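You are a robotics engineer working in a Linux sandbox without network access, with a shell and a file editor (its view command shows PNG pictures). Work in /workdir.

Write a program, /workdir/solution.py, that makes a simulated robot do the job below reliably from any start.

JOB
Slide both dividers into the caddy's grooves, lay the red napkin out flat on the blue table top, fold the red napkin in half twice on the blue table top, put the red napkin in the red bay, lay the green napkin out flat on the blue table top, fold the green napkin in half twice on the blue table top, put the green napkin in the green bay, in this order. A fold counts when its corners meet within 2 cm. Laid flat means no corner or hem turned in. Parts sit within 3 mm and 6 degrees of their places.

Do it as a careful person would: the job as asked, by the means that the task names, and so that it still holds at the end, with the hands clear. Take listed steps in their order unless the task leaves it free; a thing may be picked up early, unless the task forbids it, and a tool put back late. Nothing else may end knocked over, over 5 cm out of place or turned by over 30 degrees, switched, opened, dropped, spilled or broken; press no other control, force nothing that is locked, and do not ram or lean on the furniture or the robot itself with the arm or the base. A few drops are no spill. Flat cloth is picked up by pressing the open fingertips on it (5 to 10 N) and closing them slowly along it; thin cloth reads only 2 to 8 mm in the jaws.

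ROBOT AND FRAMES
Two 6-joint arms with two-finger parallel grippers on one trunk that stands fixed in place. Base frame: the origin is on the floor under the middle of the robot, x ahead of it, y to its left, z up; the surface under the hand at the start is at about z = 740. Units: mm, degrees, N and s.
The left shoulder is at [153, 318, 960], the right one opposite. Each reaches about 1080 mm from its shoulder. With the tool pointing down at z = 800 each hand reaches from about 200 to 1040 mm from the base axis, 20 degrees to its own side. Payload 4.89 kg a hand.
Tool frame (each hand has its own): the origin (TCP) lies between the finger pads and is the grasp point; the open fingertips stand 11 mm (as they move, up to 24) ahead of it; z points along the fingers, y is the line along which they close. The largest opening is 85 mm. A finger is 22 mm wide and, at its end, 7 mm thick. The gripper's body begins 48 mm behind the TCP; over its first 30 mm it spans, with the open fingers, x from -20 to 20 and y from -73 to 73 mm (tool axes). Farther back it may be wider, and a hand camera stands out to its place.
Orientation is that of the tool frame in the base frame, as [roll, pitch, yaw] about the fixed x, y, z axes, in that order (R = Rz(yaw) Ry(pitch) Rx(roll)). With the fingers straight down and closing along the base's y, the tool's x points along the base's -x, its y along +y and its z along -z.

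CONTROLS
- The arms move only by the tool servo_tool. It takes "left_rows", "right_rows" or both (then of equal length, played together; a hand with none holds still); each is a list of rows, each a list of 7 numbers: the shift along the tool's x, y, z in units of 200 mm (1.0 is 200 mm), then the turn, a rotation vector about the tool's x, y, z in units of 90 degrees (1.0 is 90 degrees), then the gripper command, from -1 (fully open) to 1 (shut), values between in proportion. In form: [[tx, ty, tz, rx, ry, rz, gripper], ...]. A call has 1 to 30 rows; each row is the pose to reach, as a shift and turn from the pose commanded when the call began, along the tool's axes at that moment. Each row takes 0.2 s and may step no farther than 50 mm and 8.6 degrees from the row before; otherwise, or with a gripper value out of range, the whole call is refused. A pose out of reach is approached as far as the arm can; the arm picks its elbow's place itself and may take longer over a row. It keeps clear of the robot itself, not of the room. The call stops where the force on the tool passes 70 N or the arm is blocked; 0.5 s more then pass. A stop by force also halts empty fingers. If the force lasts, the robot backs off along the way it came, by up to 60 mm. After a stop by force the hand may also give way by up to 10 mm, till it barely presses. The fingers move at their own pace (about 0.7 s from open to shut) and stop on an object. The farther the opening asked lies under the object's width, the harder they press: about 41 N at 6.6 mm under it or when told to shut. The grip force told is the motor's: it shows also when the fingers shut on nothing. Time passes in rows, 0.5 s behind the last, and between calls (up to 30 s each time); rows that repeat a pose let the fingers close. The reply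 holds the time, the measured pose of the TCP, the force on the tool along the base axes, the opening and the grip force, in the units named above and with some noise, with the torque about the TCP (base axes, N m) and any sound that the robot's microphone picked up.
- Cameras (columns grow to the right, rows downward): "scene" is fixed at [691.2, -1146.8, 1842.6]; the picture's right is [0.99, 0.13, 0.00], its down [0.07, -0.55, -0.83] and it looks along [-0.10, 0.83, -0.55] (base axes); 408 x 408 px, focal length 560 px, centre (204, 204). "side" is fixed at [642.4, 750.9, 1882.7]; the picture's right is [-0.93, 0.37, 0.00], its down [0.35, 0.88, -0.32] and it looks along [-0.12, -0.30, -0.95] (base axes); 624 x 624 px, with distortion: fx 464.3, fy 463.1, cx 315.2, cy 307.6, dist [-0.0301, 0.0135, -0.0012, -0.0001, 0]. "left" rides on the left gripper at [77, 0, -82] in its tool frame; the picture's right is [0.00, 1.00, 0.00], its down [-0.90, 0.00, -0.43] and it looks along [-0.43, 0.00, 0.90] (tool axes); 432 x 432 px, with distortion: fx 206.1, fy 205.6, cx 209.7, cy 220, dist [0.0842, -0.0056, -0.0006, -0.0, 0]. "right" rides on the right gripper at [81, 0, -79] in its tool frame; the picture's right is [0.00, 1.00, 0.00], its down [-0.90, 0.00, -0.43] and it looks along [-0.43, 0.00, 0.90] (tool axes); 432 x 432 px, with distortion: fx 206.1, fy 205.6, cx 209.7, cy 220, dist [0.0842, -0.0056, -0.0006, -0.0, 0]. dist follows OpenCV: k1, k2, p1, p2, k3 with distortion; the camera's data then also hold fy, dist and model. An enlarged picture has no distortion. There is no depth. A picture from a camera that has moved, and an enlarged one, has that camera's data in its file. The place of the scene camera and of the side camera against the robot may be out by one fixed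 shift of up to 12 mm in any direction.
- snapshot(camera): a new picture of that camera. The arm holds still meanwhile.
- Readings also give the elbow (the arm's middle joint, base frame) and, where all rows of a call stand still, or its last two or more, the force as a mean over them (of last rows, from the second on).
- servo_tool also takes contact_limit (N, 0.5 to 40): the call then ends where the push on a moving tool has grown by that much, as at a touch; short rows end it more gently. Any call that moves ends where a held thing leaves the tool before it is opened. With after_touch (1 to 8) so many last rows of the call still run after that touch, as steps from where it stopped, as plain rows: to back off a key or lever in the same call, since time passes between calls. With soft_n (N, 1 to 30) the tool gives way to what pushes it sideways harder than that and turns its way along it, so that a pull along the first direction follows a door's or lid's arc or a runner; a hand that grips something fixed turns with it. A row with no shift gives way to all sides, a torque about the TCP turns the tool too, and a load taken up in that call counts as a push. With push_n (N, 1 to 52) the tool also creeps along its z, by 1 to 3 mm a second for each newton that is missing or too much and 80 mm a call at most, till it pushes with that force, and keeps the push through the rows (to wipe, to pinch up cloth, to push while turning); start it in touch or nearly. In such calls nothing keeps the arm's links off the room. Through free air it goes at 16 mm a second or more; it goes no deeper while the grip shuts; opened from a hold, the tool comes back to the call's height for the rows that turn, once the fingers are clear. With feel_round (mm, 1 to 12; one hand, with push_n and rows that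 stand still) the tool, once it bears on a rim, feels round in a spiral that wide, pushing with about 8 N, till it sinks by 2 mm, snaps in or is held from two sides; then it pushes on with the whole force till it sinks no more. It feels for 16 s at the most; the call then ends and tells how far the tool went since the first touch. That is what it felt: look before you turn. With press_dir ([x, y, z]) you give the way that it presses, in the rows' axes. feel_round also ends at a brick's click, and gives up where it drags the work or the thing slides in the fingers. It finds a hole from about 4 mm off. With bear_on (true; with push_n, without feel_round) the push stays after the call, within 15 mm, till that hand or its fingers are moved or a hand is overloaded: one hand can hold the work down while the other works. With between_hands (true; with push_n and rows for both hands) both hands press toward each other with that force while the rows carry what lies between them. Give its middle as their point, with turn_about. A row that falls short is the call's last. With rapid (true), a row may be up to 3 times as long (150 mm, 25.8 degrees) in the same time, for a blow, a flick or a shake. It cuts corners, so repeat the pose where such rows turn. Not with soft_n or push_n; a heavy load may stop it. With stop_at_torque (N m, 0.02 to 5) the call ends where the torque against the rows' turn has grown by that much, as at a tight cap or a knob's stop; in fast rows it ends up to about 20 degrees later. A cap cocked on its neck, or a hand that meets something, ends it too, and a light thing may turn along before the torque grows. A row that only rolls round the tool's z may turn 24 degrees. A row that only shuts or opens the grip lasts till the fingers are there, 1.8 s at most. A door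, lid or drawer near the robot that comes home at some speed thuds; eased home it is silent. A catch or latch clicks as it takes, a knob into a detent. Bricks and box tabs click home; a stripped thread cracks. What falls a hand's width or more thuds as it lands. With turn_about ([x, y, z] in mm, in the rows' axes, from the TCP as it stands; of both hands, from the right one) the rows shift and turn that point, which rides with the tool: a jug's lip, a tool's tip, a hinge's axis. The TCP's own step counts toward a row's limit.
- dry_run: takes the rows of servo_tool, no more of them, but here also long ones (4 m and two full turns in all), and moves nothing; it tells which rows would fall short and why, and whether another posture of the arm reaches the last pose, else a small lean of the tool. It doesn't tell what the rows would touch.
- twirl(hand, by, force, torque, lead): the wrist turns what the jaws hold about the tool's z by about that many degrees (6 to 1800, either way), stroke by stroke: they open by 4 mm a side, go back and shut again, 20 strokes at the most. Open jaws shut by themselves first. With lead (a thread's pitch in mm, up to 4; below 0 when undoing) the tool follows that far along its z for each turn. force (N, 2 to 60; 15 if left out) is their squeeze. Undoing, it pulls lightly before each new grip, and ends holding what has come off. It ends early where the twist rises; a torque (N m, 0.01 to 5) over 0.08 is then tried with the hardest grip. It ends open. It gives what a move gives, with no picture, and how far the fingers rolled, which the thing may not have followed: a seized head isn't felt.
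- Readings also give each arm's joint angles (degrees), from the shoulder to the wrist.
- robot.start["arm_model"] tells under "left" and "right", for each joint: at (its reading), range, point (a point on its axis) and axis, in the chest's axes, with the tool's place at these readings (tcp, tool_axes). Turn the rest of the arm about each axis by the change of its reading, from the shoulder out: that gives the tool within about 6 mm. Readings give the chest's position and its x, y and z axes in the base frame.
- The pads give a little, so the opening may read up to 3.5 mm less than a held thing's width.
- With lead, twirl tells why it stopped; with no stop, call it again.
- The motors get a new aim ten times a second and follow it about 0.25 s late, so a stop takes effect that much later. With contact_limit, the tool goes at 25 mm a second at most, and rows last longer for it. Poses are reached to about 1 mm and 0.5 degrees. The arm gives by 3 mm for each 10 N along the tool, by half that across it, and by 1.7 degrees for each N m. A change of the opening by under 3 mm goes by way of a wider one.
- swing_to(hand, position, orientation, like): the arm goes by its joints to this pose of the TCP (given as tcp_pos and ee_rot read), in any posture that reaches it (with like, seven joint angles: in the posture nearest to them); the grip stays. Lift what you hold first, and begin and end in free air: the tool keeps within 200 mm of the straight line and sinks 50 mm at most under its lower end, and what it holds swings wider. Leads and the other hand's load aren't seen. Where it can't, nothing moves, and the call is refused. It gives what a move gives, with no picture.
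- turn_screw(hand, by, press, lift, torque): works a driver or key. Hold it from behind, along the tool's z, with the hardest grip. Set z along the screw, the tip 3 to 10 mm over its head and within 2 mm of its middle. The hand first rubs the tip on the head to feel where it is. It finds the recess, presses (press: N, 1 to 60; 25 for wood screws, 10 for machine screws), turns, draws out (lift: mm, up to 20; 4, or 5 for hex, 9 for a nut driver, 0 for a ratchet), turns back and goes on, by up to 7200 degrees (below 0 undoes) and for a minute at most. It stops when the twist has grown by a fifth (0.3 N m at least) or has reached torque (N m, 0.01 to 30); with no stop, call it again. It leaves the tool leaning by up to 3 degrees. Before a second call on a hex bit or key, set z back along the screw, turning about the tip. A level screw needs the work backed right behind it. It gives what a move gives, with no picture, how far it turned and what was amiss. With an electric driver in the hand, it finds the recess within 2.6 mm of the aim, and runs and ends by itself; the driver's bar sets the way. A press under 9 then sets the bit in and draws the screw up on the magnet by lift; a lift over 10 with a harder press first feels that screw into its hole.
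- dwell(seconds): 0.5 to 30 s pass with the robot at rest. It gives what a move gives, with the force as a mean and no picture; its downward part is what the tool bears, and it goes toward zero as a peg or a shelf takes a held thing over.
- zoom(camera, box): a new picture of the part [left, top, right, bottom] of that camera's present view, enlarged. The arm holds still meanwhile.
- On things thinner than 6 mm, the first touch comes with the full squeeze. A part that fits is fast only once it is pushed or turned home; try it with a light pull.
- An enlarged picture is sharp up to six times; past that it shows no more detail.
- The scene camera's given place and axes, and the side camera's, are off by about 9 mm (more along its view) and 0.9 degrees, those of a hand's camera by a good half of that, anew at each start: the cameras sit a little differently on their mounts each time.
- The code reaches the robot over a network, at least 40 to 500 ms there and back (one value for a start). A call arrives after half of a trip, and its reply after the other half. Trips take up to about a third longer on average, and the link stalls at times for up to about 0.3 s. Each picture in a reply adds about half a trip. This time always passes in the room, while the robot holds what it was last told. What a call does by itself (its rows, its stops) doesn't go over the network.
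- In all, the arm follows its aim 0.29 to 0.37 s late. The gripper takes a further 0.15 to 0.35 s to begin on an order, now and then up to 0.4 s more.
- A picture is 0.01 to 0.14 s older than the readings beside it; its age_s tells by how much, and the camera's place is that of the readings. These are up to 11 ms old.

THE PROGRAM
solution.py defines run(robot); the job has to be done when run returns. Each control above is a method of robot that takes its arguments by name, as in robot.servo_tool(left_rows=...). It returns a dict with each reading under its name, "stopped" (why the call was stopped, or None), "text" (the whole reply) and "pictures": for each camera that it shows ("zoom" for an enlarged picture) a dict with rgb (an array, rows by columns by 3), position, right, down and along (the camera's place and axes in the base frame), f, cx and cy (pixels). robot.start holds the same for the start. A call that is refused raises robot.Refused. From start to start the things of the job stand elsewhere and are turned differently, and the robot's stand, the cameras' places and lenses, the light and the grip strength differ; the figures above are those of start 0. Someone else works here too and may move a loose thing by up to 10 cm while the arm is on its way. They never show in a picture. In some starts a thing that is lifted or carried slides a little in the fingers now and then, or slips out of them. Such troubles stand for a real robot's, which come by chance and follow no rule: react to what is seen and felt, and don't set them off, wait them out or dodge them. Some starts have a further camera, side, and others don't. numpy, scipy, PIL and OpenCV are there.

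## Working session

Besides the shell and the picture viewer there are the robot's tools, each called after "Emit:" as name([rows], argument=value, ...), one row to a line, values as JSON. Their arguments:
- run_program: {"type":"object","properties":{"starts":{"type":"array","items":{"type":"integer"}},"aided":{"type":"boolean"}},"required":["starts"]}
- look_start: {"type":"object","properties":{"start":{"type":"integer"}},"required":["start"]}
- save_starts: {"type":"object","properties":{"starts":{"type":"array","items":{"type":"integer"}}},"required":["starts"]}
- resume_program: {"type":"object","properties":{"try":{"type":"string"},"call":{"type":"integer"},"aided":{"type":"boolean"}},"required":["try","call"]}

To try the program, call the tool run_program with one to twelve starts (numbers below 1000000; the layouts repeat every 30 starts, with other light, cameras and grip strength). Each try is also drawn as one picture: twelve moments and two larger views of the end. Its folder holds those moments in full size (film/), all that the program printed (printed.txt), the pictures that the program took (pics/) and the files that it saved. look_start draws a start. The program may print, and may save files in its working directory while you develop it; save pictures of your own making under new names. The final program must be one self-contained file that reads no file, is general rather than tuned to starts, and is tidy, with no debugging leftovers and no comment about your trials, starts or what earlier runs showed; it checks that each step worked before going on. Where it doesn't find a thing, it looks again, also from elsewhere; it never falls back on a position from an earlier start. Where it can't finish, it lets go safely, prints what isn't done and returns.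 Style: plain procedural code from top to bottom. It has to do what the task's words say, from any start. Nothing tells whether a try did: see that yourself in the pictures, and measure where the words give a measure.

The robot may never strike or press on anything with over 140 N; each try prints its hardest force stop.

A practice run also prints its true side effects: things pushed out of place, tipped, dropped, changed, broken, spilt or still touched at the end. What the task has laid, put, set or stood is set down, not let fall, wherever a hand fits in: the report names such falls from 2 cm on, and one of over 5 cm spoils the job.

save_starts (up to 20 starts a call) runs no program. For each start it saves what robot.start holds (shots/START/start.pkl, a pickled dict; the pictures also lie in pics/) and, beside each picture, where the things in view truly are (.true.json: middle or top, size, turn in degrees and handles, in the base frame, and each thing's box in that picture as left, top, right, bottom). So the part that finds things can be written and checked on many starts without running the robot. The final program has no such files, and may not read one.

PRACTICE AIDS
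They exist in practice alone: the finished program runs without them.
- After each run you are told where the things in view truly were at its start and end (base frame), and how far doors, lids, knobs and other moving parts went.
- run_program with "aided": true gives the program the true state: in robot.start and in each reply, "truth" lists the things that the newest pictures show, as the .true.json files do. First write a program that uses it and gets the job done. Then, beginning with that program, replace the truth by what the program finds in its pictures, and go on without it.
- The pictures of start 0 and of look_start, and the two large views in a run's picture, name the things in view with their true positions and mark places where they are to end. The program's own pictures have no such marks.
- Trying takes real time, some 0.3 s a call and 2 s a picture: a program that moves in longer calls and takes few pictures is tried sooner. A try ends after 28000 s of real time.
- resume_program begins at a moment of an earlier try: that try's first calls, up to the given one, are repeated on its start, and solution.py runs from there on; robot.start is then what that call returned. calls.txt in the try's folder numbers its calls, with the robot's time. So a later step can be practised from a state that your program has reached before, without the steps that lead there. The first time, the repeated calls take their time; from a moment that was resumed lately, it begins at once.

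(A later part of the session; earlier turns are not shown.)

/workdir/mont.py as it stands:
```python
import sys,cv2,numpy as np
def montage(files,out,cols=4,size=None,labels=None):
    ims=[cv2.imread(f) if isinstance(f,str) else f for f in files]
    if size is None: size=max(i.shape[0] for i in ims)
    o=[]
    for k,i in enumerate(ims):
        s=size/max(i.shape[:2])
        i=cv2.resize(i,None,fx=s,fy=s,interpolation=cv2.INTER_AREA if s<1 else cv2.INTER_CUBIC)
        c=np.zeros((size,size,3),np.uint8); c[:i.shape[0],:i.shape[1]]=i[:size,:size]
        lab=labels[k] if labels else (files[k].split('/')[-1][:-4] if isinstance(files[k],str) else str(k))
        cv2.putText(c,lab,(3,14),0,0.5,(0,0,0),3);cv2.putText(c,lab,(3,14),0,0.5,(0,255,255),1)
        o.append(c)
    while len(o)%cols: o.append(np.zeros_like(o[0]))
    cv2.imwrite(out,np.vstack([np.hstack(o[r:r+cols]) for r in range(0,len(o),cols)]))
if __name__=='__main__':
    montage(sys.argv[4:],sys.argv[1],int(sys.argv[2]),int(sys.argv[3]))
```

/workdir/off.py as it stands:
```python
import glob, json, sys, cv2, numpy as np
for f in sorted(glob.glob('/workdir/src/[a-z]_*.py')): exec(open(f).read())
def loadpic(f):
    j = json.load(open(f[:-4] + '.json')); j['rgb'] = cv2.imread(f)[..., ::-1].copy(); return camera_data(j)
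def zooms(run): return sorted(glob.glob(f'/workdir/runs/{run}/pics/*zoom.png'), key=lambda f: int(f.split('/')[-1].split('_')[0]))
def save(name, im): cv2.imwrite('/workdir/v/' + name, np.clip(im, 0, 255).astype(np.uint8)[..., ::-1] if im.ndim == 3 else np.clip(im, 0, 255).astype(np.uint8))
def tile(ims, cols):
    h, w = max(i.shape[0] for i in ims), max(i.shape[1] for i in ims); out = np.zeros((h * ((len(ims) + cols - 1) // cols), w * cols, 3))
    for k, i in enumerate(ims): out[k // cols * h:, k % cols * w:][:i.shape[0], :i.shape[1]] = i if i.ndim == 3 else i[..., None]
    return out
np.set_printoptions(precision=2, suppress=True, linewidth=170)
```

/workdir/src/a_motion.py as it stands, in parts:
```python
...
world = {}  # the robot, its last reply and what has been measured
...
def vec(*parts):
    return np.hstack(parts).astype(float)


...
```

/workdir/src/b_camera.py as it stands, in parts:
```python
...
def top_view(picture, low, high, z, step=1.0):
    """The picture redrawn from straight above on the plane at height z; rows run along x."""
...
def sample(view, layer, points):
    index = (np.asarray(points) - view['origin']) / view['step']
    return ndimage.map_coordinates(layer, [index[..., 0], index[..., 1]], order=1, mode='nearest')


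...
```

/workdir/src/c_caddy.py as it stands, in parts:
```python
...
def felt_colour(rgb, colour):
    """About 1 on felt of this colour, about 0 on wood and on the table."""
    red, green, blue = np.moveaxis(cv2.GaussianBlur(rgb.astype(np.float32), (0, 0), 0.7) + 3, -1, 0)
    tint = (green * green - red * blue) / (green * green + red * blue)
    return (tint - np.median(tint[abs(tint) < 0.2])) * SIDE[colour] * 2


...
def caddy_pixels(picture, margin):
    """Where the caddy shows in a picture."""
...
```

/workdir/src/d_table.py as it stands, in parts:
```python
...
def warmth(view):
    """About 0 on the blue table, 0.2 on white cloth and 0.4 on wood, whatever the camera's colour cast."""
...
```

```bash
cd /workdir; cat e_fold.py; echo ------; tail -n 70 runs/040_start4/solution.py; ls runs | tail -30
```

```text
def gather(spots, opening, end):
    move({hand: finger_path(place, [opening], -60) + finger_path(place, [opening], -10) for hand, place in spots.items()})
    settle(*spots, within=1.0)
    move({hand: finger_path(place, [opening], 2.5) for hand, place in spots.items()}, step=4.5)
    depth = {hand: 2.5 + np.clip((7 - reading(hand, 'force')[2]) / 2.5, -4, 2) for hand in spots}
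    move({hand: finger_path(place, np.linspace(opening, end, int((opening - end) / 5) + 1), depth[hand]) for hand, place in spots.items()})
    state('gathered')
    move({hand: finger_path(place, [end], -6) + finger_path(place, np.linspace(end, opening, 4), -6) for hand, place in spots.items()})
    state('opened')
    move({hand: finger_path(place, [opening], depth[hand]) for hand, place in spots.items()}, step=4.5)
    move({hand: finger_path(place, np.linspace(opening, 0, int(opening / 5) + 1), depth[hand]) for hand, place in spots.items()})
def fold2(view, w, two=False, lean=0):
    view['box'] = fit_box(view, 90); left, right = midline(view)
    middle, axis, gap = (left + right) / 2, heading(left - right) % 360, 127
    move(abreast(gap + 40, (middle, 160, axis)))
    spots = {'left': spot(middle + gap / 2 * towards(axis), axis - 180), 'right': spot(middle - gap / 2 * towards(axis), axis)}
    if two: gather(spots, w, 18)
    else: pinch(spots, w, tries=1)
    state('shut'); free = 113 - (w - 76) / 2 - ((w - 18) / 2 if two else 0)
    move(abreast(gap, (middle, free + 37, axis)), step=20); state('hang')
    swing = [(middle + (vec(400, 290) - middle) * part, 150, axis + (90 - axis) * part) for part in np.arange(1, 10) / 9]
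    move(abreast(gap, *swing, ((312, 290), 140, 90, -25, 0), ((312, 290), 20, 90, -25, 0)), step=20)
    move(abreast(gap, ((340, 290), 13, 90, -25, 0), ((400, 290), 10, 90, -25, 0), ((372 + free, 290), 8, 90, 0, 0), ((392 + free, 290), 5, 90, lean, 0)), step=15); state('laid')
    go_all(HANDS, to(opening=20, by=(0, 0, 3)), to(), to(by=(0, 0, 25), lean=(0, 0)), to(by=(15, 0, 50)), step=8); park('right')
    view = look('left', V['colour'], (480, 290), 260); show('packet', view); state('packet')
    return view
def side_photo(centre, z=740):
    go('left', to(vec(centre) + (-20, 150), z + 90, 90, (0, -55), 85)); photo('left', square(centre, 170, z)); go('left', to(z=z + 200, yaw=0, lean=(0, 0)))
def from_strip():
    restore('040_start4/02_strip.pkl'); return look('left', V['colour'], (490, 345), 380)
def regrasp(foot, axis, lean=-25, w=44, gap=127):
    along = towards(axis - 90); s, c = np.sin(np.radians(-lean)), np.cos(np.radians(lean)); L = tuple(lean * along)
    def at(ahead, opening, up=0):  # the outer fingertip lies ahead of the foot, on the table
        shift = opening / 2 * vec(-c, s) + tip_rise(opening) * vec(-s, -c)
        ways = abreast(gap, (foot + (ahead + shift[0]) * along, up + 1.5 + 7 * s + shift[1], axis, *L))
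        for way in ways.values(): way[0]['opening'] = opening
        return ways
    def join(*ws): return {h: [p for w_ in ws for p in w_[h]] for h in HANDS}
    move(abreast(gap + 30, (foot + 60 * along, 150, axis, *L)))
    move(join(at(55, w, 30), at(50, w, 3))); settle(*HANDS, within=1.0)
    move(join(at(48, w), at(15, w)), step=6); state('under')
    move(join(*[at(15 - 13 * k / 8, w * (1 - k / 8)) for k in range(1, 9)], at(2, 0), at(2, 0))); state('regrasp')
    log([reading(h, 'grip_force') for h in HANDS])
def into_bay(colour, foot, axis, free, gap=127, lean=-25):
    along = towards(axis - 90)
    move(abreast(gap, (foot - 30 * along, 60, axis, *(-15 * along)), (foot - 80 * along, free + 20, axis), (foot - 90 * along, free + 90, axis)), step=25); state('hang')
    bay, axis = bay_middle(world['caddy'], colour)[:2], wrap(world['caddy'][3], -90, 180)
    way = [(bay + ahead * towards(axis), height, axis + 90, *(tilt * towards(axis))) for ahead, height, tilt in
           ((-110, free + 90, 0), (-122, free + 30, -10), (-60, free, -20), (-20, 75, lean), (15, 35, lean), (free - 62, 15, lean))]
    move(abreast(gap, way[0]), step=30); move(abreast(gap, *way[1:]), step=15); state('in')
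    go_all(HANDS, to(opening=16, by=(0, 0, 2)), to(), to(by=(16, 0, 22)), to(by=(8, 0, 25)), to(by=(0, 0, 80), lean=(0, 0))); park('right')
    show('bay', look('left', colour, bay, 260)); state('bay')
def wedge(hand, foot, along, lean=-25, w=44):
    s, c = np.sin(np.radians(-lean)), np.cos(np.radians(lean)); yaw = wrist_yaw(hand, foot, heading(along) - 90)
    def at(ahead, opening, up=0):
        shift = opening / 2 * vec(-c, s) + tip_rise(opening) * vec(-s, -c)
        return to(foot + (ahead + shift[0]) * along, world['z'] + up + 1.5 + 7 * s + shift[1], yaw, lean * along, opening)
    go(hand, at(55, w, 100), at(55, w, 30), at(50, w, 3)); settle(hand, within=1.0)
    go(hand, at(48, w), at(15, w), step=6); state('under')
    go(hand, *[at(15 - 13 * k / 8, w * (1 - k / 8)) for k in range(1, 9)], at(2, 0), at(2, 0)); state('regrasp')
def corner_stow(colour, view):
    middle, axis, sizes = fit_box(view, 0); z = world['z']
    tip = middle + sizes[0] / 2 * towards(axis) + sizes[1] / 2 * towards(axis + 90); u = towards(axis + 45)
    foot = tip - 36 * u; wedge('left', foot, u)
    go('left', to(foot - 30 * u, z + 70, lean=-10 * u), to(foot - 110 * u, z + 180, lean=(0, 0)), to(foot - 130 * u, z + 260), step=25); state('hang')
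    go('right', to((650, 40), z + 180, -60, (-20, 35))); photo('right', square(foot - 130 * u, 200, z + 60) + square(foot - 130 * u, 200, z + 260)); park('right')
    bay = bay_middle(world['caddy'], colour)[:2]; u = towards(wrap(world['caddy'][3], -90, 180) + 45)
    go('left', to(bay - 115 * u, z + 260, heading(u) - 90), step=30)
    go('left', *[to(bay + a * u, z + h) for a, h in ((-110, 205), (-70, 175), (-10, 120), (45, 60), (80, 16))], step=15); state('in')
    go('left', to(opening=16, by=(0, 0, 2)), to(), to(by=vec(5 * u, 25)), to(by=(0, 0, 90)))
    show('bay', look('left', colour, bay, 260)); state('bay')
------
    if r and 'as was asked' not in r:
        log('   STOP', round(world['reply']['clock'], 1), r, '|', ' | '.join(l for l in world['reply']['text'].split('\n') if 'reach' in l or 'stops so far' in l)[:300])
    return r
_photo = photo
PICS = []
def photo(hand, points=None):
    p = _photo(hand, points)
    PICS.append(p); return p
def begin(robot):
    world['robot'] = robot; world['reply'] = robot.start
    if 'left_tcp_pos' not in world['reply']: world['reply'] = robot.dwell(seconds=0.5)
    for h in HANDS:
        take_stock(h)
        if aim[h][6] < 12: aim[h][6] = 0
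        note_camera(h, robot.start['pictures'].get(h) or robot.snapshot(camera=h)['pictures'][h])
_log = open('log.txt', 'w')
def log(*a): print(*a, file=_log, flush=True)
np.set_printoptions(precision=1, suppress=True, linewidth=200, legacy='1.25')
def things(name): return [t for t in world['reply'].get('truth', []) if t['name'] == name]
def nap():
    t = things(V.get('colour', 'red') + ' napkin')
    return (np.array(t[0]['own_corners']).astype(int).tolist(), t[0]['lies_open'], t[0]['top_z']) if t else None
def trace(tag, *a):
    log(round(world['reply']['clock']), f'[{round(time.time()-T0)}]', tag, *[np.round(v, 2) if isinstance(v, (float, np.ndarray)) else v for v in a])
    if tag in ('divider', 'probe'): log('      truth', [(t['centre'], t['yaw'], t.get('tilt')) for t in things('divider')])
    if tag in ('carried', 'shut'): log('      ', nap())
SHOWN = []
def show(tag, view):
    world['reply'] = world['robot'].dwell(seconds=0.5)
    SHOWN.append(tag); name = f'{len(SHOWN):02d}_{tag}'
    pickle.dump(dict(picture=PICS[-1], colour=V.get('colour'), truth=nap(), world={k: v for k, v in world.items() if k not in ('robot', 'reply')}, box=view and (view['origin'], view['places'][-1, -1]), aim=dict(aim)), open(name + '.pkl', 'wb'))
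    trace('VIEW ' + name, view and round(view['area'], 2), view and [(c['tip'].round().tolist(), round(c['inward']), round(c['score'], 2), c['shade']) for c in find_corners(view)]); log('      ', nap())
def restore(path):
    d = pickle.load(open('/workdir/runs/' + path, 'rb')); world.update(d['world']); V['colour'] = d['colour']; return d
def run_number(): return int(re.findall(r'(\d+)_start', os.getcwd())[-1])
def peek(tag, centre, size=110, hand='left'):
    show(tag, look(hand, V['colour'], centre, size, aim[hand][3])); print(tag, nap())
def hover(hand, at, yaw, opening=0, height=12):
    go(hand, to(z=max(aim[hand][2], world['z'] + 60)), to(at, world['z'] + 60, wrist_yaw(hand, vec(at), yaw), (0, 0), opening), to(z=world['z'] + height - tip_rise(opening)))
    settle(hand, within=0.7)
def uncurl(hinge, u, yaw):
    z = world['z']
    hover('left', hinge + 8 * u, yaw, 44, 40); go('left', to(z=z + 5 - tip_rise(44)), step=8)
    go('left', to(hinge + 1 * u, z + 5, opening=0), to(), to(), to(), step=2); log('tab', nap()[0], reading('left', 'gripper_width'))
    go('left', to(hinge + 15 * u, z + 32), to(hinge + 45 * u, z + 42), to(hinge + 75 * u, z + 25), to(hinge + 85 * u, z + 1.5), to(), step=10); log('back', nap()[0], reading('left', 'force'))
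    go('left', to(hinge + 75 * u, z + 25), to(hinge + 45 * u, z + 42), to(hinge + 20 * u, z + 32), to(opening=24), to(), to(hinge - 15 * u), to(z=z + 60), step=10); print('free', nap()[0])
def rub(tip, u, yaw):
    z = world['z']
    hover('left', tip + 50 * u, yaw, 10); go('left', to(z=z - 0.5 - tip_rise(10)), step=4)
    go('left', to(tip + 110 * u), to(tip + 45 * u), to(z=z + 30), step=8)
def prepare():
    restore('034_start4/04_flat.pkl'); colour = V['colour']
    go('right', to(by=(-60, -60, 60))); park('right')
    uncurl(vec(417, 206) + 24 * towards(45), towards(45), -45); rub(vec(721, 200), towards(135), 45)
    view = look('left', colour, (560, 350), 420); show('flat', view); print('flat', nap())
    fold_once(view)
    view = look('left', colour, (490, 345), 380); show('strip', view); print('strip', nap())
    return view
def state(tag): print(tag, nap()[0], spread_of()[0][-1], nap()[2], reading('left', 'gripper_width'))
def run(robot):
    begin(robot); view = prepare(); z = 740; colour = V['colour']
    view['box'] = fit_box(view, 90); a, b = midline(view); middle = (a + b) / 2; axis = heading(a - b) % 360
    pinch({'left': spot(middle, axis - 180)}, 76, tries=1); state('shut')
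    go('left', to(z=z + 150), to(), to(), step=20); state('hang')
    go('right', to((560, -60), z + 200, 180, (0, 0))); go('right', to((480, 60), z + 160, -90, (0, 40))); photo('right', square(middle, 200, z + 60) + square(middle, 200, z + 160)); park('right')
    go('left', to((400, 290), yaw=-90), to((305, 290), z + 140, lean=(-25, 0)), to(z=z + 20), step=20); state('edge')
    go('left', to((335, 290), z + 13), to((400, 290), z + 10), to((510, 290), z + 6, lean=(0, 0)), step=15); state('laid')
    go('left', to(opening=24), to(), to(), to(by=(0, 0, 70)), step=12)
    view = look('left', colour, (480, 290), 260); show('packet', view); state('packet')
    go('left', to((480, 420), z + 130, 90, (0, -45), 85)); photo('left', square((480, 290), 200, z))
033_start3
033_start4
033_start5
033_start6
033_start7
033_start8
033_start9
034_start0
034_start1
034_start10
034_start11
034_start2
034_start3
034_start4
034_start5
034_start6
034_start7
034_start8
034_start9
035_start2
036_start4
037_start4
038_start4
039_start4
040_start4
041_start4
042_start4
043_start4
044_start4
045_start4
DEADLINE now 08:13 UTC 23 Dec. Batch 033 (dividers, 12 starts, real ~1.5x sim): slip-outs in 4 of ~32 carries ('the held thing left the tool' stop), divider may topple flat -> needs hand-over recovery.
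Divider pivots in jaws (<6 N at one end) -> 12 deg trap. Held/seated divider hides felt inner edges -> measure caddy with empty hand above the middle. Table touch with shut fingers gave one 70 N spike -> dropped (table z=740 always).
Arm static error up to 1-3 mm after a move (no ringing), settle needs a loop. Overexposed cameras exist (start 3 left).
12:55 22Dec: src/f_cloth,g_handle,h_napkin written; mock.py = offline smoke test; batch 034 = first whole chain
```

```bash
cd /workdir; cat views.py; cat last.sh; ls runs/034_start*/*.pkl | sed 's/runs.034_//' | tr '\n' ' '; grep -A1 -h "VIEW.*flat" runs/034_start*/log.txt | cut -c1-260
```

```text
"""views.py run tag [cols] [half]: top views of the saved VIEW moments with truth corners (cyan) and found ones (yellow)."""
exec(open('/workdir/off.py').read()); import pickle, re
def load(f):
    d = pickle.load(open(f, 'rb')); world.update(d['world']); return d
def files(run, tag): return sorted(glob.glob(f'/workdir/runs/{run}_start*/*_{tag}.pkl'), key=lambda f: (int(re.findall(r'start(\d+)', f)[0]), f))
def draw(f, half=210, px=400):
    d = load(f); c = np.array(d['truth'][0], float) if d['truth'] else np.zeros((0, 3))
    mid = (d['box'][0] + d['box'][1]) / 2 if d['box'] else c[:, :2].mean(0); step = 2 * half / px
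    v = cloth_view(d['picture'], d['colour'], mid - half, mid + half)
    if v and 'bay' not in f: mid = (v['outline'].min(0) + v['outline'].max(0)) / 2
    if 'bay' in f: mid = bay_middle(world['caddy'], d['colour'])[:2]
    im = np.ascontiguousarray(np.clip(top_view(d['picture'], mid - half, mid + half, 747 if 'bay' in f else 741, step)['rgb'], 0, 255).astype(np.uint8)[:px, :px])
    P = lambda p: tuple(int(k) for k in ((p[:2] - mid + half) / step)[::-1])
    for i, p in enumerate(c): cv2.circle(im, P(p), 3, (0, 255, 255), 1); cv2.putText(im, str(i), P(p + (-4, 4, 0)), 0, 0.45, (0, 0, 200), 1)
    for k in (find_corners(v) if v and 'bay' not in f else []): cv2.line(im, P(k['tip']), P(k['tip'] - 12 * towards(k['inward'])), (255, 255, 0), 1); cv2.putText(im, '%d' % (k['score'] * 100), P(k['tip'] - 22 * towards(k['inward']) + (4, -8)), 0, 0.4, (255, 255, 0), 1)
    cv2.putText(im, re.findall(r'start(\d+)', f)[0] + ' ' + f.split('/')[-1][:-4] + (' %.2f' % v['area'] if v else ''), (3, 13), 0, 0.45, (255, 255, 255), 1)
    return im
if __name__ == '__main__':
    a = sys.argv; save('a.png', tile([draw(f, int(a[4]) if len(a) > 4 else 210, int(a[5]) if len(a) > 5 else 400) for t in a[2].split(',') for f in files(a[1], t)], int(a[3]) if len(a) > 3 else 4))
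#!/bin/bash
# last.sh cols size : montage of the newest run's own zooms
d=$(ls -d runs/*/ | tail -1); tail -1 $d/calls.txt
python3 mont.py v/a.png ${1:-3} ${2:-500} $(ls $d/pics/*zoom.png | tail -${3:-12})
start0/01_heap.pkl start0/02_kite.pkl start0/03_triangle.pkl start0/04_flat.pkl start0/05_strip.pkl start0/06_packet.pkl start1/01_heap.pkl start1/02_kite.pkl start1/03_heap.pkl start1/04_kite.pkl start1/05_flat.pkl start10/01_heap.pkl start10/02_kite.pkl start10/03_triangle.pkl start10/04_flat.pkl start10/05_strip.pkl start10/06_packet.pkl start10/07_bay.pkl start11/01_heap.pkl start11/02_kite.pkl start11/03_triangle.pkl start11/04_heap.pkl start11/05_flat.pkl start2/01_heap.pkl start2/02_kite.pkl start2/03_triangle.pkl start2/04_flat.pkl start2/05_strip.pkl start2/06_packet.pkl start2/07_bay.pkl start3/01_heap.pkl start3/02_kite.pkl start3/03_triangle.pkl start3/04_flat.pkl start3/05_strip.pkl start3/06_packet.pkl start3/07_bay.pkl start4/01_heap.pkl start4/02_kite.pkl start4/03_triangle.pkl start4/04_flat.pkl start4/05_strip.pkl start4/06_packet.pkl start4/07_bay.pkl start5/01_heap.pkl start5/02_kite.pkl start5/03_triangle.pkl start5/04_heap.pkl start6/01_heap.pkl start6/02_kite.pkl start6/03_triangle.pkl start6/04_heap.pkl start6/05_kite.pkl start6/06_triangle.pkl start6/07_flat.pkl start7/01_heap.pkl start7/02_heap.pkl start7/03_flat.pkl start8/01_heap.pkl start8/02_kite.pkl start8/03_triangle.pkl start8/04_flat.pkl start8/05_strip.pkl start8/06_packet.pkl start9/01_heap.pkl start9/02_kite.pkl start9/03_triangle.pkl start9/04_flat.pkl start9/05_strip.pkl start9/06_packet.pkl start9/07_bay.pkl 370 [453] VIEW 04_flat 0.99 [([414.0, 470.0], -37, 0.92, 2), ([451.0, 171.0], 51, 0.9, 1), ([731.0, 192.0], 135, 0.81, 0)]
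       ([[743, 204, 741], [678, 457, 741], [415, 469, 741], [452, 175, 748]], 0.95, 752.0)
--
359 [435] VIEW 05_flat 0.25 [([469.0, 439.0], -19, 0.86, 0)]
       ([[469, 439, 741], [597, 439, 741], [635, 446, 776], [693, 543, 740]], 0.24, 794.0)
--
250 [362] VIEW 04_flat 1.01 [([422.0, 513.0], -43, 0.89, 2), ([718.0, 232.0], 145, 0.67, 0)]
       ([[706, 223, 743], [711, 491, 741], [422, 513, 741], [433, 230, 753]], 0.96, 755.0)
--
295 [403] VIEW 05_flat 0.27 [([451.0, 466.0], -110, 0.84, 2), ([519.0, 292.0], 153, 0.69, 0)]
       ([[420, 301, 752], [480, 279, 741], [451, 467, 741], [427, 260, 741]], 0.27, 787.0)
--
348 [451] VIEW 04_flat 1.02 [([718.0, 202.0], 136, 0.87, 0), ([721.0, 504.0], -136, 0.85, 1), ([418.0, 506.0], -43, 0.85, 2)]
       ([[717, 201, 741], [720, 503, 741], [418, 505, 741], [437, 235, 761]], 0.97, 761.0)
--
313 [444] VIEW 04_flat 0.97 [([422.0, 518.0], -47, 0.76, 2), ([728.0, 503.0], -138, 0.72, 1)]
       ([[704, 211, 748], [726, 503, 746], [422, 517, 744], [443, 248, 752]], 0.94, 752.0)
--
240 [360] VIEW 04_flat 1.01 [([416.0, 502.0], -42, 0.85, 2), ([720.0, 499.0], -136, 0.82, 1)]
       ([[692, 233, 741], [719, 496, 745], [416, 500, 741], [439, 233, 760]], 0.95, 760.0)
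--
279 [428] VIEW 07_flat 0.59 []
       ([[385, 190, 741], [597, 346, 741], [427, 473, 746], [507, 374, 741]], 0.56, 766.0)
--
227 [277] VIEW 03_flat 0.17 [([514.0, 323.0], 168, 0.66, 1), ([487.0, 428.0], -143, 0.61, 2)]
       ([[436, 422, 741], [487, 426, 751], [478, 320, 743], [443, 298, 749]], 0.15, 794.0)
--
270 [382] VIEW 04_flat 1.02 [([417.0, 504.0], -43, 0.91, 2), ([724.0, 503.0], -136, 0.86, 1), ([730.0, 204.0], 139, 0.84, 0)]
       ([[730, 205, 741], [721, 500, 743], [417, 502, 741], [444, 223, 762]], 0.97, 762.0)
--
258 [422] VIEW 04_flat 0.86 [([413.0, 501.0], -39, 0.87, 2), ([718.0, 491.0], -140, 0.79, 1)]
       ([[690, 217, 742], [719, 491, 741], [413, 503, 741], [462, 242, 740]], 0.83, 767.0)
```

```bash
cd /workdir; python3 views.py 034 kite,triangle 6 210 300
```

```text
(no output)
```

View /workdir/v/a.png

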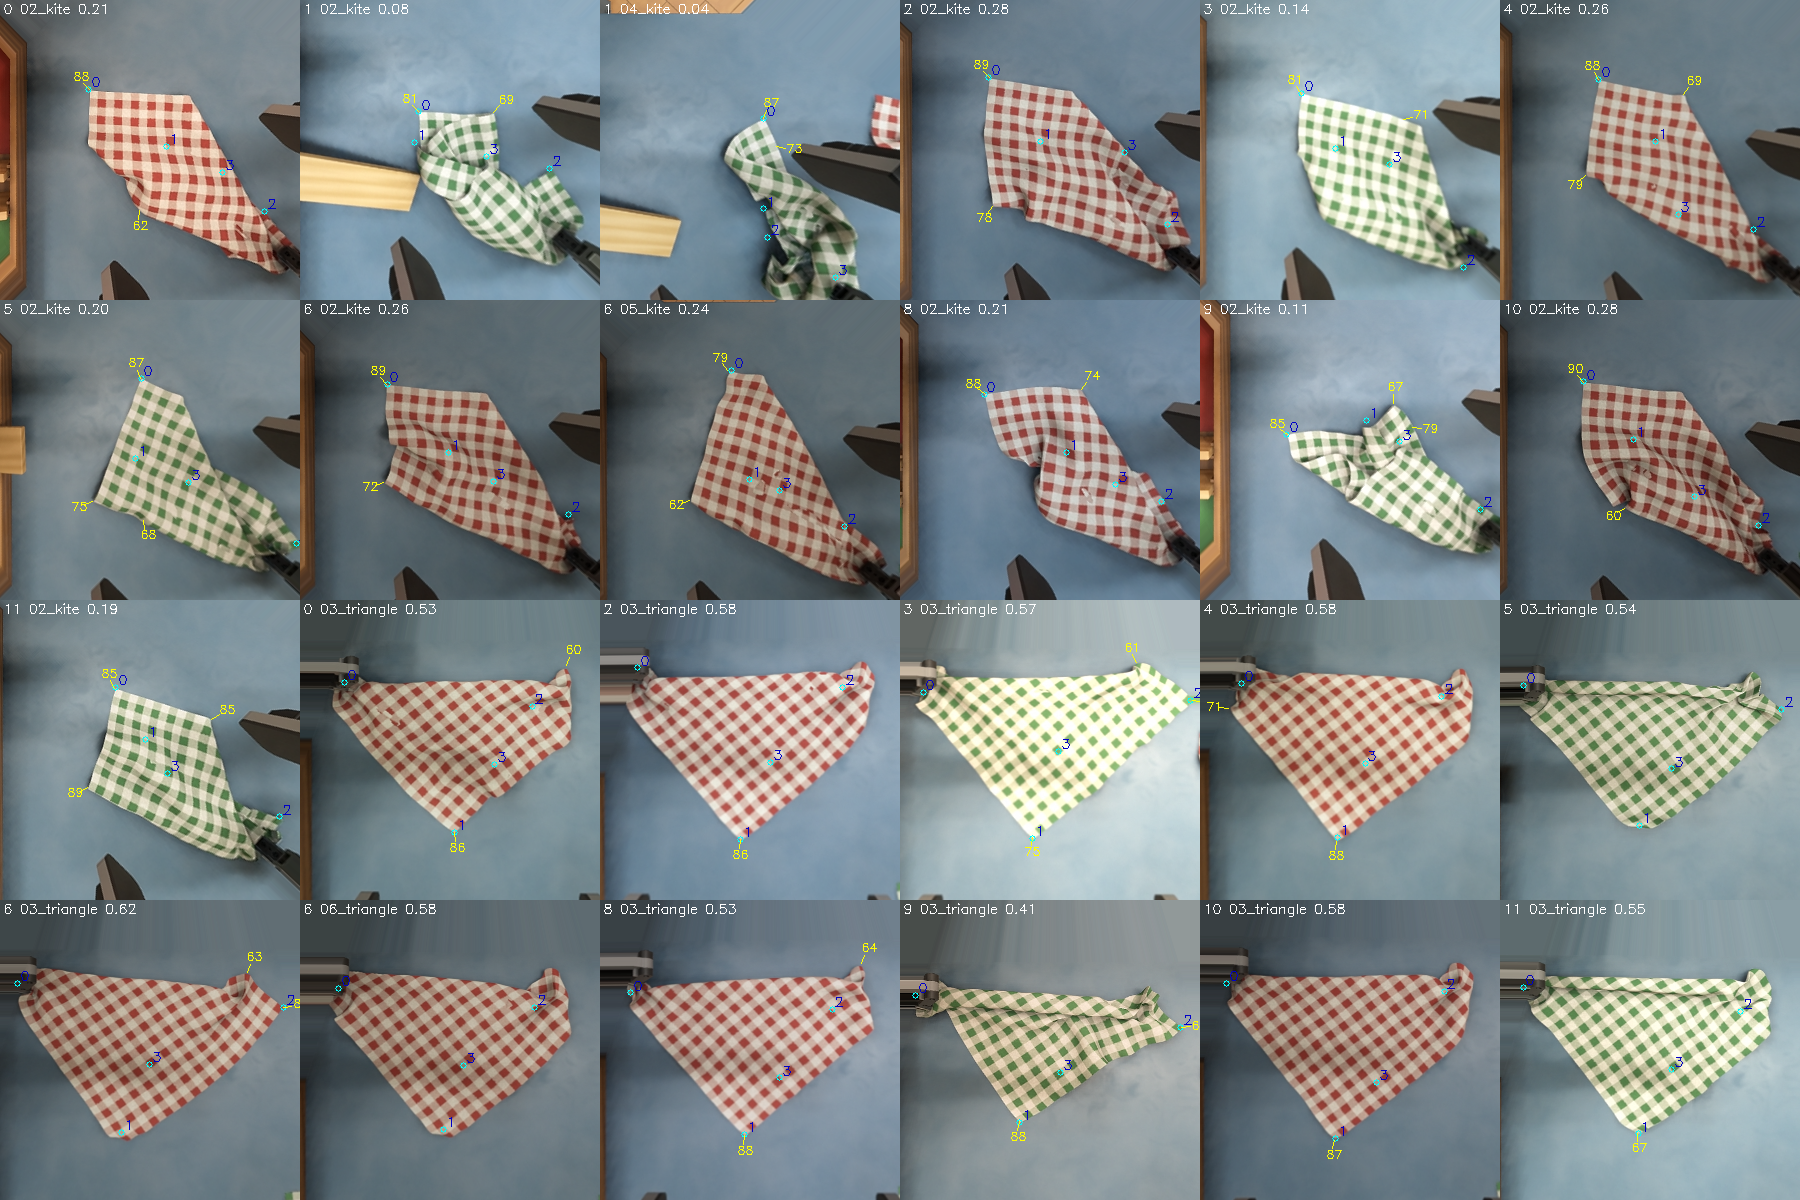

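```bash
cd /workdir; for s in 0 1 5; do echo == $s; grep -v "VIEW\|carried\|shut\|^       (\[\[\|^       None" runs/034_start$s/log.txt | head -42 | cut -c1-210; done; cat off.py mont.py
```

```text
== 0
cwd /workdir/runs/034_start0 0
45 [34] bearings True [589.4  45.8 746.   -0.2] [[328.0, -82.0], [895.0, 848.0]]
   STOP 61.1 out of reach | left hand out of reach, approached as far as the arm can: row 10 (row 10: the arm would meet the robot's body; short by 13.0 mm and 4.0 degrees)
   STOP 63.2 out of reach | left hand out of reach, approached as far as the arm can: row 4 (row 4: the arm would meet the robot's body; short by 31.0 mm and 0.0 degrees)
69 [56] caddy [590.   45.2 746.    0. ]
74 [61] divider [490.9 344.7 -83.7] True
      truth [([490.0, 344.0, 745.0], -84.0, 90), ([692.0, 323.0, 766.0], -92.0, 0)]
129 [105] caddy [589.5  46.1 746.    0.1]
133 [109] divider [390.9 319.5 -89.8] False
      truth [([390.0, 319.0, 766.0], -90.0, 180), ([692.0, 323.0, 766.0], -92.0, 0)]
144 [119] held check [589.6  45.1 746.    0.1]
148 [122] probe True 0.01 [1.1, 0.3, -0.5] 36.6
      truth [([567.0, 46.0, 809.0], -90.0, 178), ([692.0, 323.0, 766.0], -92.0, 0)]
154 [129] down -0.6 [-1.0, 0.4, 0.3] [0.05, -0.05, -0.01]
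161 [136] sits red 0 True -0.3
162 [137] fitted red True
168 [142] caddy [589.7  45.5 746.    0. ]
173 [148] divider [693.3 324.4 -92.4] False
      truth [([567.0, 44.0, 772.0], -90.0, 180), ([692.0, 323.0, 766.0], -92.0, 0)]
184 [158] held check [590.2  45.2 746.    0.1]
190 [164] probe True 0.07 [-0.2, -0.5, -0.8] 36.6
      truth [([567.0, 44.0, 772.0], -90.0, 180), ([612.0, 44.0, 809.0], -90.0, 2)]
196 [172] down 17.6 [0.1, 0.0, 1.2] [0.09, -0.08, -0.07]
202 [178] sits green 0 True 21.7
205 [182] sits green 70 True 35.7
211 [187] sits green -70 True 7.2
214 [190] sits green 0 True 21.4
221 [196] caddy [589.8  45.4 746.    0. ]
228 [202] caddy [590.1  45.5 746.    0.1]
236 [210] caddy [590.3  45.5 746.    0.1]
244 [217] caddy [591.2  45.2 746.   -0. ]
252 [224] caddy [590.   45.3 746.    0.1]
259 [230] caddy [590.7  45.4 746.   -0.1]
267 [237] caddy [589.5  45.8 746.   -0. ]
267 [237] fitted green False
279 [250] down {'left': (8.6, 1.9)}
306 [322] down {'right': (4.9, 3.3)}
316 [343] down {'right': (4.3, 3.6)}
337 [401] down {'left': (7.6, 2.3)}
370 [453] fold 1 at [565.8 473.3] [591.6 197.2]
376 [457] down {'left': (8.5, 1.9), 'right': (4.9, 3.3)}
401 [495] fold 2 at [398.  342.2] [549.6 347.4]
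== 1
cwd /workdir/runs/034_start1 1
51 [38] bearings True [589.6  45.4 746.   -0.1] [[325.0, -76.0], [892.0, 848.0]]
62 [46] caddy [588.9  45.5 746.   -0. ]
69 [53] divider [ 560.3  298.7 -109.7] False
      truth [([560.0, 298.0, 766.0], -110.0, 0), ([648.0, 346.0, 766.0], -101.0, 0)]
81 [62] held check [588.6  45.3 746.    0. ]
90 [69] probe True 0.02 [-0.2, 0.1, 0.4] 41.8
      truth [([566.0, 46.0, 808.0], -90.0, 0), ([648.0, 346.0, 766.0], -101.0, 0)]
97 [76] down 5.3 [0.5, -0.3, 0.4] [-0.14, -0.02, -0.04]
105 [83] sits red 0 True 0.1
107 [84] fitted red True
113 [90] caddy [588.7  45.5 746.    0. ]
120 [96] divider [ 648.2  347.1 -101.4] False
      truth [([567.0, 44.0, 772.0], -90.0, 0), ([648.0, 346.0, 766.0], -101.0, 0)]
   STOP 137.3 stopped in row 10 (left hand): the held thing left the tool; the commanded pose is now the measured one | 
146 [114] sits green 0 False -6.0
154 [121] caddy [588.9  45.4 746.   -0. ]
161 [128] divider [ 642.8  239.2 -103.9] False
      truth [([567.0, 44.0, 772.0], -90.0, 0), ([641.0, 236.0, 790.0], -105.0, 15)]
   STOP 176.2 stopped in row 7 (left hand): the held thing left the tool; the commanded pose is now the measured one | 
184 [147] sits green 0 False -6.0
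192 [154] caddy [588.9  45.3 746.    0. ]
201 [163] caddy [588.6  45.1 746.   -0. ]
210 [171] caddy [588.6  45.4 746.    0. ]
220 [179] caddy [588.7  45.4 746.   -0. ]
229 [186] caddy [589.   45.2 746.   -0. ]
238 [193] caddy [588.7  45.1 746.    0. ]
238 [193] fitted green False
255 [212] down {'left': (5.4, 3.1)}
266 [240] again {'left': (2.3, 40.7)}
288 [301] put down left
313 [332] down {'left': (7.4, 2.3)}
325 [367] again {'left': (1.9, 40.5)}
344 [423] put down left
== 5
cwd /workdir/runs/034_start5 5
45 [35] bearings True [588.2  45.  746.    0. ] [[322.0, -91.0], [904.0, 866.0]]
55 [43] caddy [588.8  45.5 746.    0.1]
60 [49] divider [ 575.2  300.1 -100.5] False
      truth [([575.0, 300.0, 766.0], -101.0, 0), ([643.0, 330.0, 766.0], -97.0, 0)]
71 [58] held check [588.6  45.6 746.    0.1]
   STOP 72.1 stopped in row 1 (left hand): the held thing left the tool; the commanded pose is now the measured one | 
75 [61] probe True 0.03 [0.4, -0.8, 0.4] 40.9
      truth [([567.0, 99.0, 799.0], -94.0, 16), ([643.0, 330.0, 766.0], -97.0, 0)]
81 [65] sits red 0 True 14.9
86 [69] sits red 70 False -6.0
90 [72] sits red -70 True 36.0
94 [76] sits red 0 True 15.1
101 [81] caddy [588.9  45.4 746.    0.2]
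107 [87] divider [643.6 330.6 -97.3] False
      truth [([567.0, 99.0, 799.0], -94.0, 16), ([643.0, 330.0, 766.0], -97.0, 0)]
118 [96] held check [588.7  45.8 746.    0.2]
122 [100] probe False 0.06 [0.1, -0.3, -0.2] 32.0
      truth [([531.0, 87.0, 775.0], -88.0, 90), ([567.0, 45.0, 797.0], -90.0, 0)]
124 [102] down 7.1 [0.2, -1.1, 1.0] [-0.12, 0.0, -0.02]
131 [108] sits red 0 True -0.2
133 [109] fitted red True
138 [114] caddy [588.8  45.  746.    0.1]
146 [121] caddy [588.8  45.4 746.    0.2]
154 [128] caddy [588.8  45.1 746.    0.1]
162 [135] caddy [588.8  45.1 746.    0.2]
170 [142] caddy [589.   45.2 746.    0.1]
178 [150] caddy [588.6  45.3 746.    0.1]
186 [157] caddy [588.9  45.1 746.    0.2]
194 [164] caddy [588.6  45.3 746.    0.2]
194 [164] fitted green False
209 [181] down {'left': (6.6, 2.7)}
220 [218] again {'left': (1.9, 33.0)}
247 [296] down {'right': (5.9, 2.9)}
268 [356] put down right
import glob, json, sys, cv2, numpy as np
for f in sorted(glob.glob('/workdir/src/[a-z]_*.py')): exec(open(f).read())
def loadpic(f):
    j = json.load(open(f[:-4] + '.json')); j['rgb'] = cv2.imread(f)[..., ::-1].copy(); return camera_data(j)
def zooms(run): return sorted(glob.glob(f'/workdir/runs/{run}/pics/*zoom.png'), key=lambda f: int(f.split('/')[-1].split('_')[0]))
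def save(name, im): cv2.imwrite('/workdir/v/' + name, np.clip(im, 0, 255).astype(np.uint8)[..., ::-1] if im.ndim == 3 else np.clip(im, 0, 255).astype(np.uint8))
def tile(ims, cols):
    h, w = max(i.shape[0] for i in ims), max(i.shape[1] for i in ims); out = np.zeros((h * ((len(ims) + cols - 1) // cols), w * cols, 3))
    for k, i in enumerate(ims): out[k // cols * h:, k % cols * w:][:i.shape[0], :i.shape[1]] = i if i.ndim == 3 else i[..., None]
    return out
np.set_printoptions(precision=2, suppress=True, linewidth=170)
import sys,cv2,numpy as np
def montage(files,out,cols=4,size=None,labels=None):
    ims=[cv2.imread(f) if isinstance(f,str) else f for f in files]
    if size is None: size=max(i.shape[0] for i in ims)
    o=[]
    for k,i in enumerate(ims):
        s=size/max(i.shape[:2])
        i=cv2.resize(i,None,fx=s,fy=s,interpolation=cv2.INTER_AREA if s<1 else cv2.INTER_CUBIC)
        c=np.zeros((size,size,3),np.uint8); c[:i.shape[0],:i.shape[1]]=i[:size,:size]
        lab=labels[k] if labels else (files[k].split('/')[-1][:-4] if isinstance(files[k],str) else str(k))
        cv2.putText(c,lab,(3,14),0,0.5,(0,0,0),3);cv2.putText(c,lab,(3,14),0,0.5,(0,255,255),1)
        o.append(c)
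    while len(o)%cols: o.append(np.zeros_like(o[0]))
    cv2.imwrite(out,np.vstack([np.hstack(o[r:r+cols]) for r in range(0,len(o),cols)]))
if __name__=='__main__':
    montage(sys.argv[4:],sys.argv[1],int(sys.argv[2]),int(sys.argv[3]))
```

```bash
cd /workdir; cat > /tmp/s.py <<'E'
exec(open('/workdir/off.py').read())
ims=[]
for run in ('034_start0','034_start1','034_start5','033_start3','033_start7'):
    fs=[f for f in zooms(run)]
    sel=[]
    for f in fs:
        p=loadpic(f)
        if abs(p['position'][0]-589)<25 and abs(p['position'][1]-122)<40 and 1030<p['position'][2]<1060: sel.append(f)
    print(run,[f.split('/')[-1] for f in sel])
    if sel:
        p=loadpic(sel[-1]); v=top_view(p,vec(330,-130),vec(850,390),780,1.1); ims.append(v['rgb']); print(p['position'])
save('a.png',tile(ims,3))
E
python3 /tmp/s.py; ls runs/034_start5; grep -il "fell\|drop" runs/03[34]_start*/*.txt | head
```

```text
034_start0 ['049_zoom.png', '081_zoom.png', '109_zoom.png', '151_zoom.png', '155_zoom.png', '160_zoom.png', '164_zoom.png', '169_zoom.png', '173_zoom.png', '178_zoom.png']
[ 590.4  121.6 1041. ]
034_start1 ['035_zoom.png', '071_zoom.png', '099_zoom.png', '124_zoom.png', '128_zoom.png', '133_zoom.png', '138_zoom.png', '142_zoom.png', '147_zoom.png']
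[ 588.7  121.6 1043.1]
034_start5 ['034_zoom.png', '073_zoom.png', '102_zoom.png', '107_zoom.png', '112_zoom.png', '117_zoom.png', '122_zoom.png', '127_zoom.png', '131_zoom.png', '136_zoom.png']
[ 588.1  121.5 1042.8]
033_start3 []
033_start7 []
01_heap.pkl
02_kite.pkl
03_triangle.pkl
04_heap.pkl
calls.txt
film
film.png
log.txt
pics
printed.txt
solution.py
```

View /workdir/v/a.png

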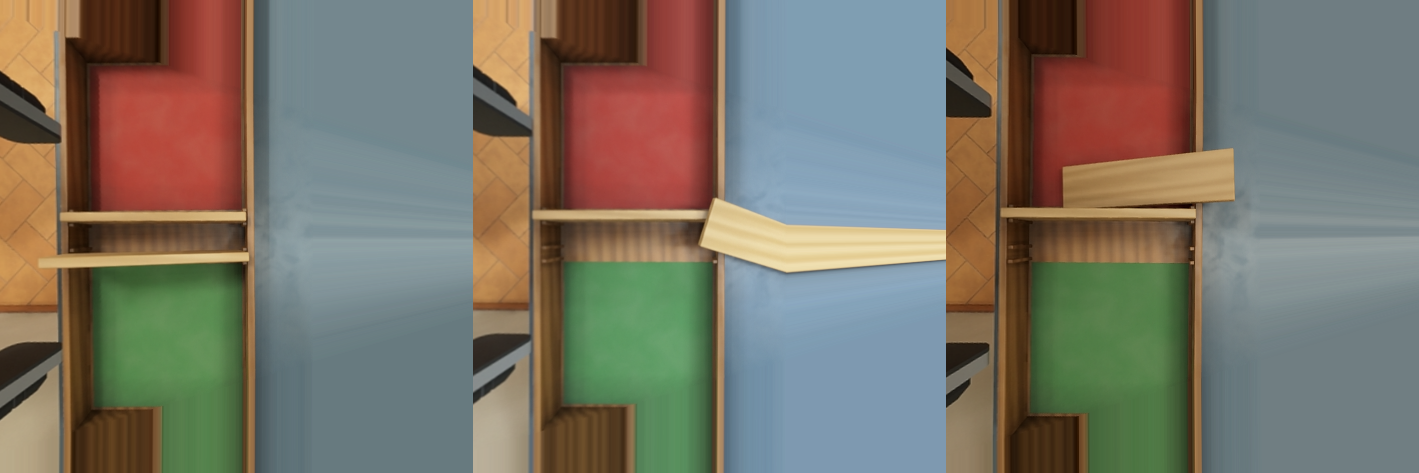

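```bash
cd /workdir; cat > /tmp/s.py <<'E'
exec(open('/workdir/off.py').read())
world.update(z=740., caddy=vec(589,45,746,0), table=np.array([[329,-92],[887,852.]]))
def paleness(view, inside):
    red, green, blue = np.moveaxis(cv2.GaussianBlur(view['rgb'], (0, 0), 0.6) + 3, -1, 0)
    ratio = green / red
    own = np.median(ratio[inside & (warmth(view) > 0.2) & (abs(felt_colour(view['rgb'], 'red')) < 0.2)])
    return ratio / own
ims=[]
for n in range(12):
    fs=[f for f in zooms(f'034_start{n}')]
    sel=[f for f in fs for p in [loadpic(f)] if abs(p['position'][0]-589)<25 and abs(p['position'][1]-122)<40 and 1030<p['position'][2]<1060]
    p=loadpic(sel[-1]); v=top_view(p,vec(400,-110),vec(780,230),785,1.3)
    inside=(cv2.remap(caddy_pixels(p,2),v['pixels'],None,cv2.INTER_NEAREST)>0)&v['seen']
    r=paleness(v,inside)
    g=v['rgb'][...,1]; 
    w=np.clip((r-1.0)/0.2,0,1)*(warmth(v)>0.15)*(abs(felt_colour(v['rgb'],'red'))<0.25)
    ims+= [v['rgb'], np.dstack([w*255]*3)]
    print(n, [round(float(sample(v,r,vec(x,y))),2) for x,y in ((567,45),(589,45),(500,149),(611,45))], [round(float(sample(v,g,vec(x,y)))) for x,y in ((567,45),(589,45),(500,149),(611,45))])
save('a.png',tile(ims,6))
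E
python3 /tmp/s.py
```

```text
Traceback (most recent call last):
  File "/tmp/s.py", line 18, in <module>
    print(n, [round(float(sample(v,r,vec(x,y))),2) for x,y in ((567,45),(589,45),(500,149),(611,45))], [round(float(sample(v,g,vec(x,y)))) for x,y in ((567,45),(589,45),(500,149),(611,45))])
                          ~~~~~~^^^^^^^^^^^^^^
  File "<string>", line 67, in sample
RuntimeError: input and output rank must be > 0
```

View /workdir/v/a.png

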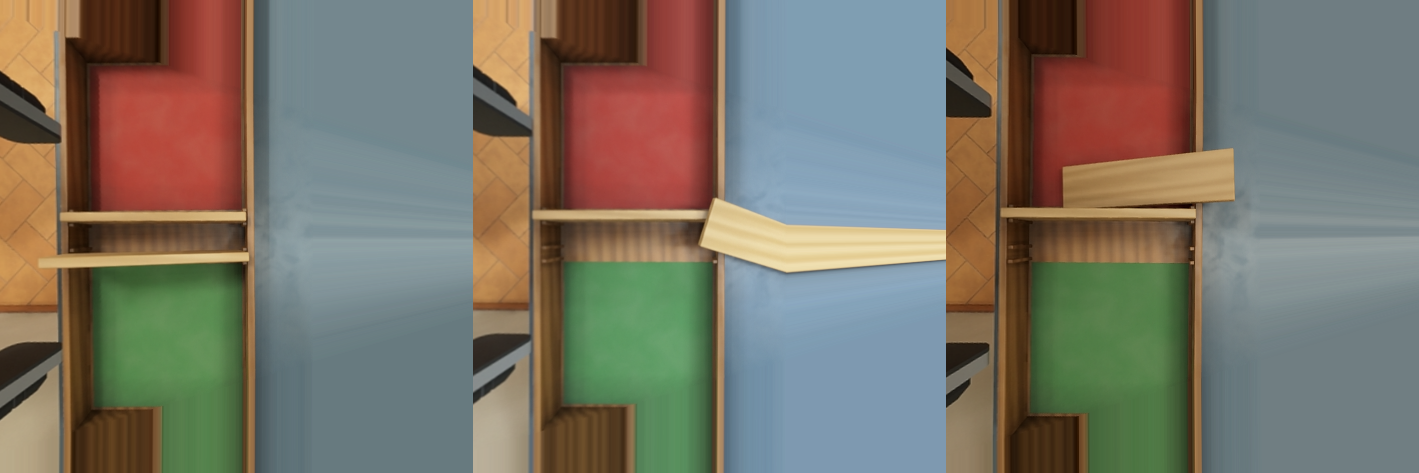

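```bash
cd /workdir; sed -i 's/    print(n, .*/    P=np.array([(567,45),(589,45),(500,149),(611,45)],float); print(n, sample(v,r,P), sample(v,g,P).round())/' /tmp/s.py; python3 /tmp/s.py
```

```text
0 [1.12 0.95 1.28 1.16] [166.  70.  90. 189.]
1 [1.11 0.99 1.5  1.04] [176. 102. 121. 147.]
2 [1.   0.99 1.05 1.14] [ 64.  85. 127. 110.]
3 [1.12 0.97 1.06 1.03] [197.  98. 176. 148.]
4 [1.14 0.98 1.54 1.04] [169.  76. 102. 129.]
5 [1.1  0.96 1.1  1.01] [156.  85. 155. 122.]
6 [1.12 0.99 1.06 1.04] [135.  70. 116. 108.]
7 [1.12 0.99 1.08 1.04] [140.  79. 130. 113.]
8 [1.11 0.99 1.07 1.04] [163.  89. 147. 129.]
9 [1.13 0.98 1.09 1.05] [170.  88. 158. 135.]
10 [1.14 1.   1.08 1.04] [130.  62. 111.  96.]
11 [1.16 0.98 0.95 1.03] [215. 106. 124. 160.]
```

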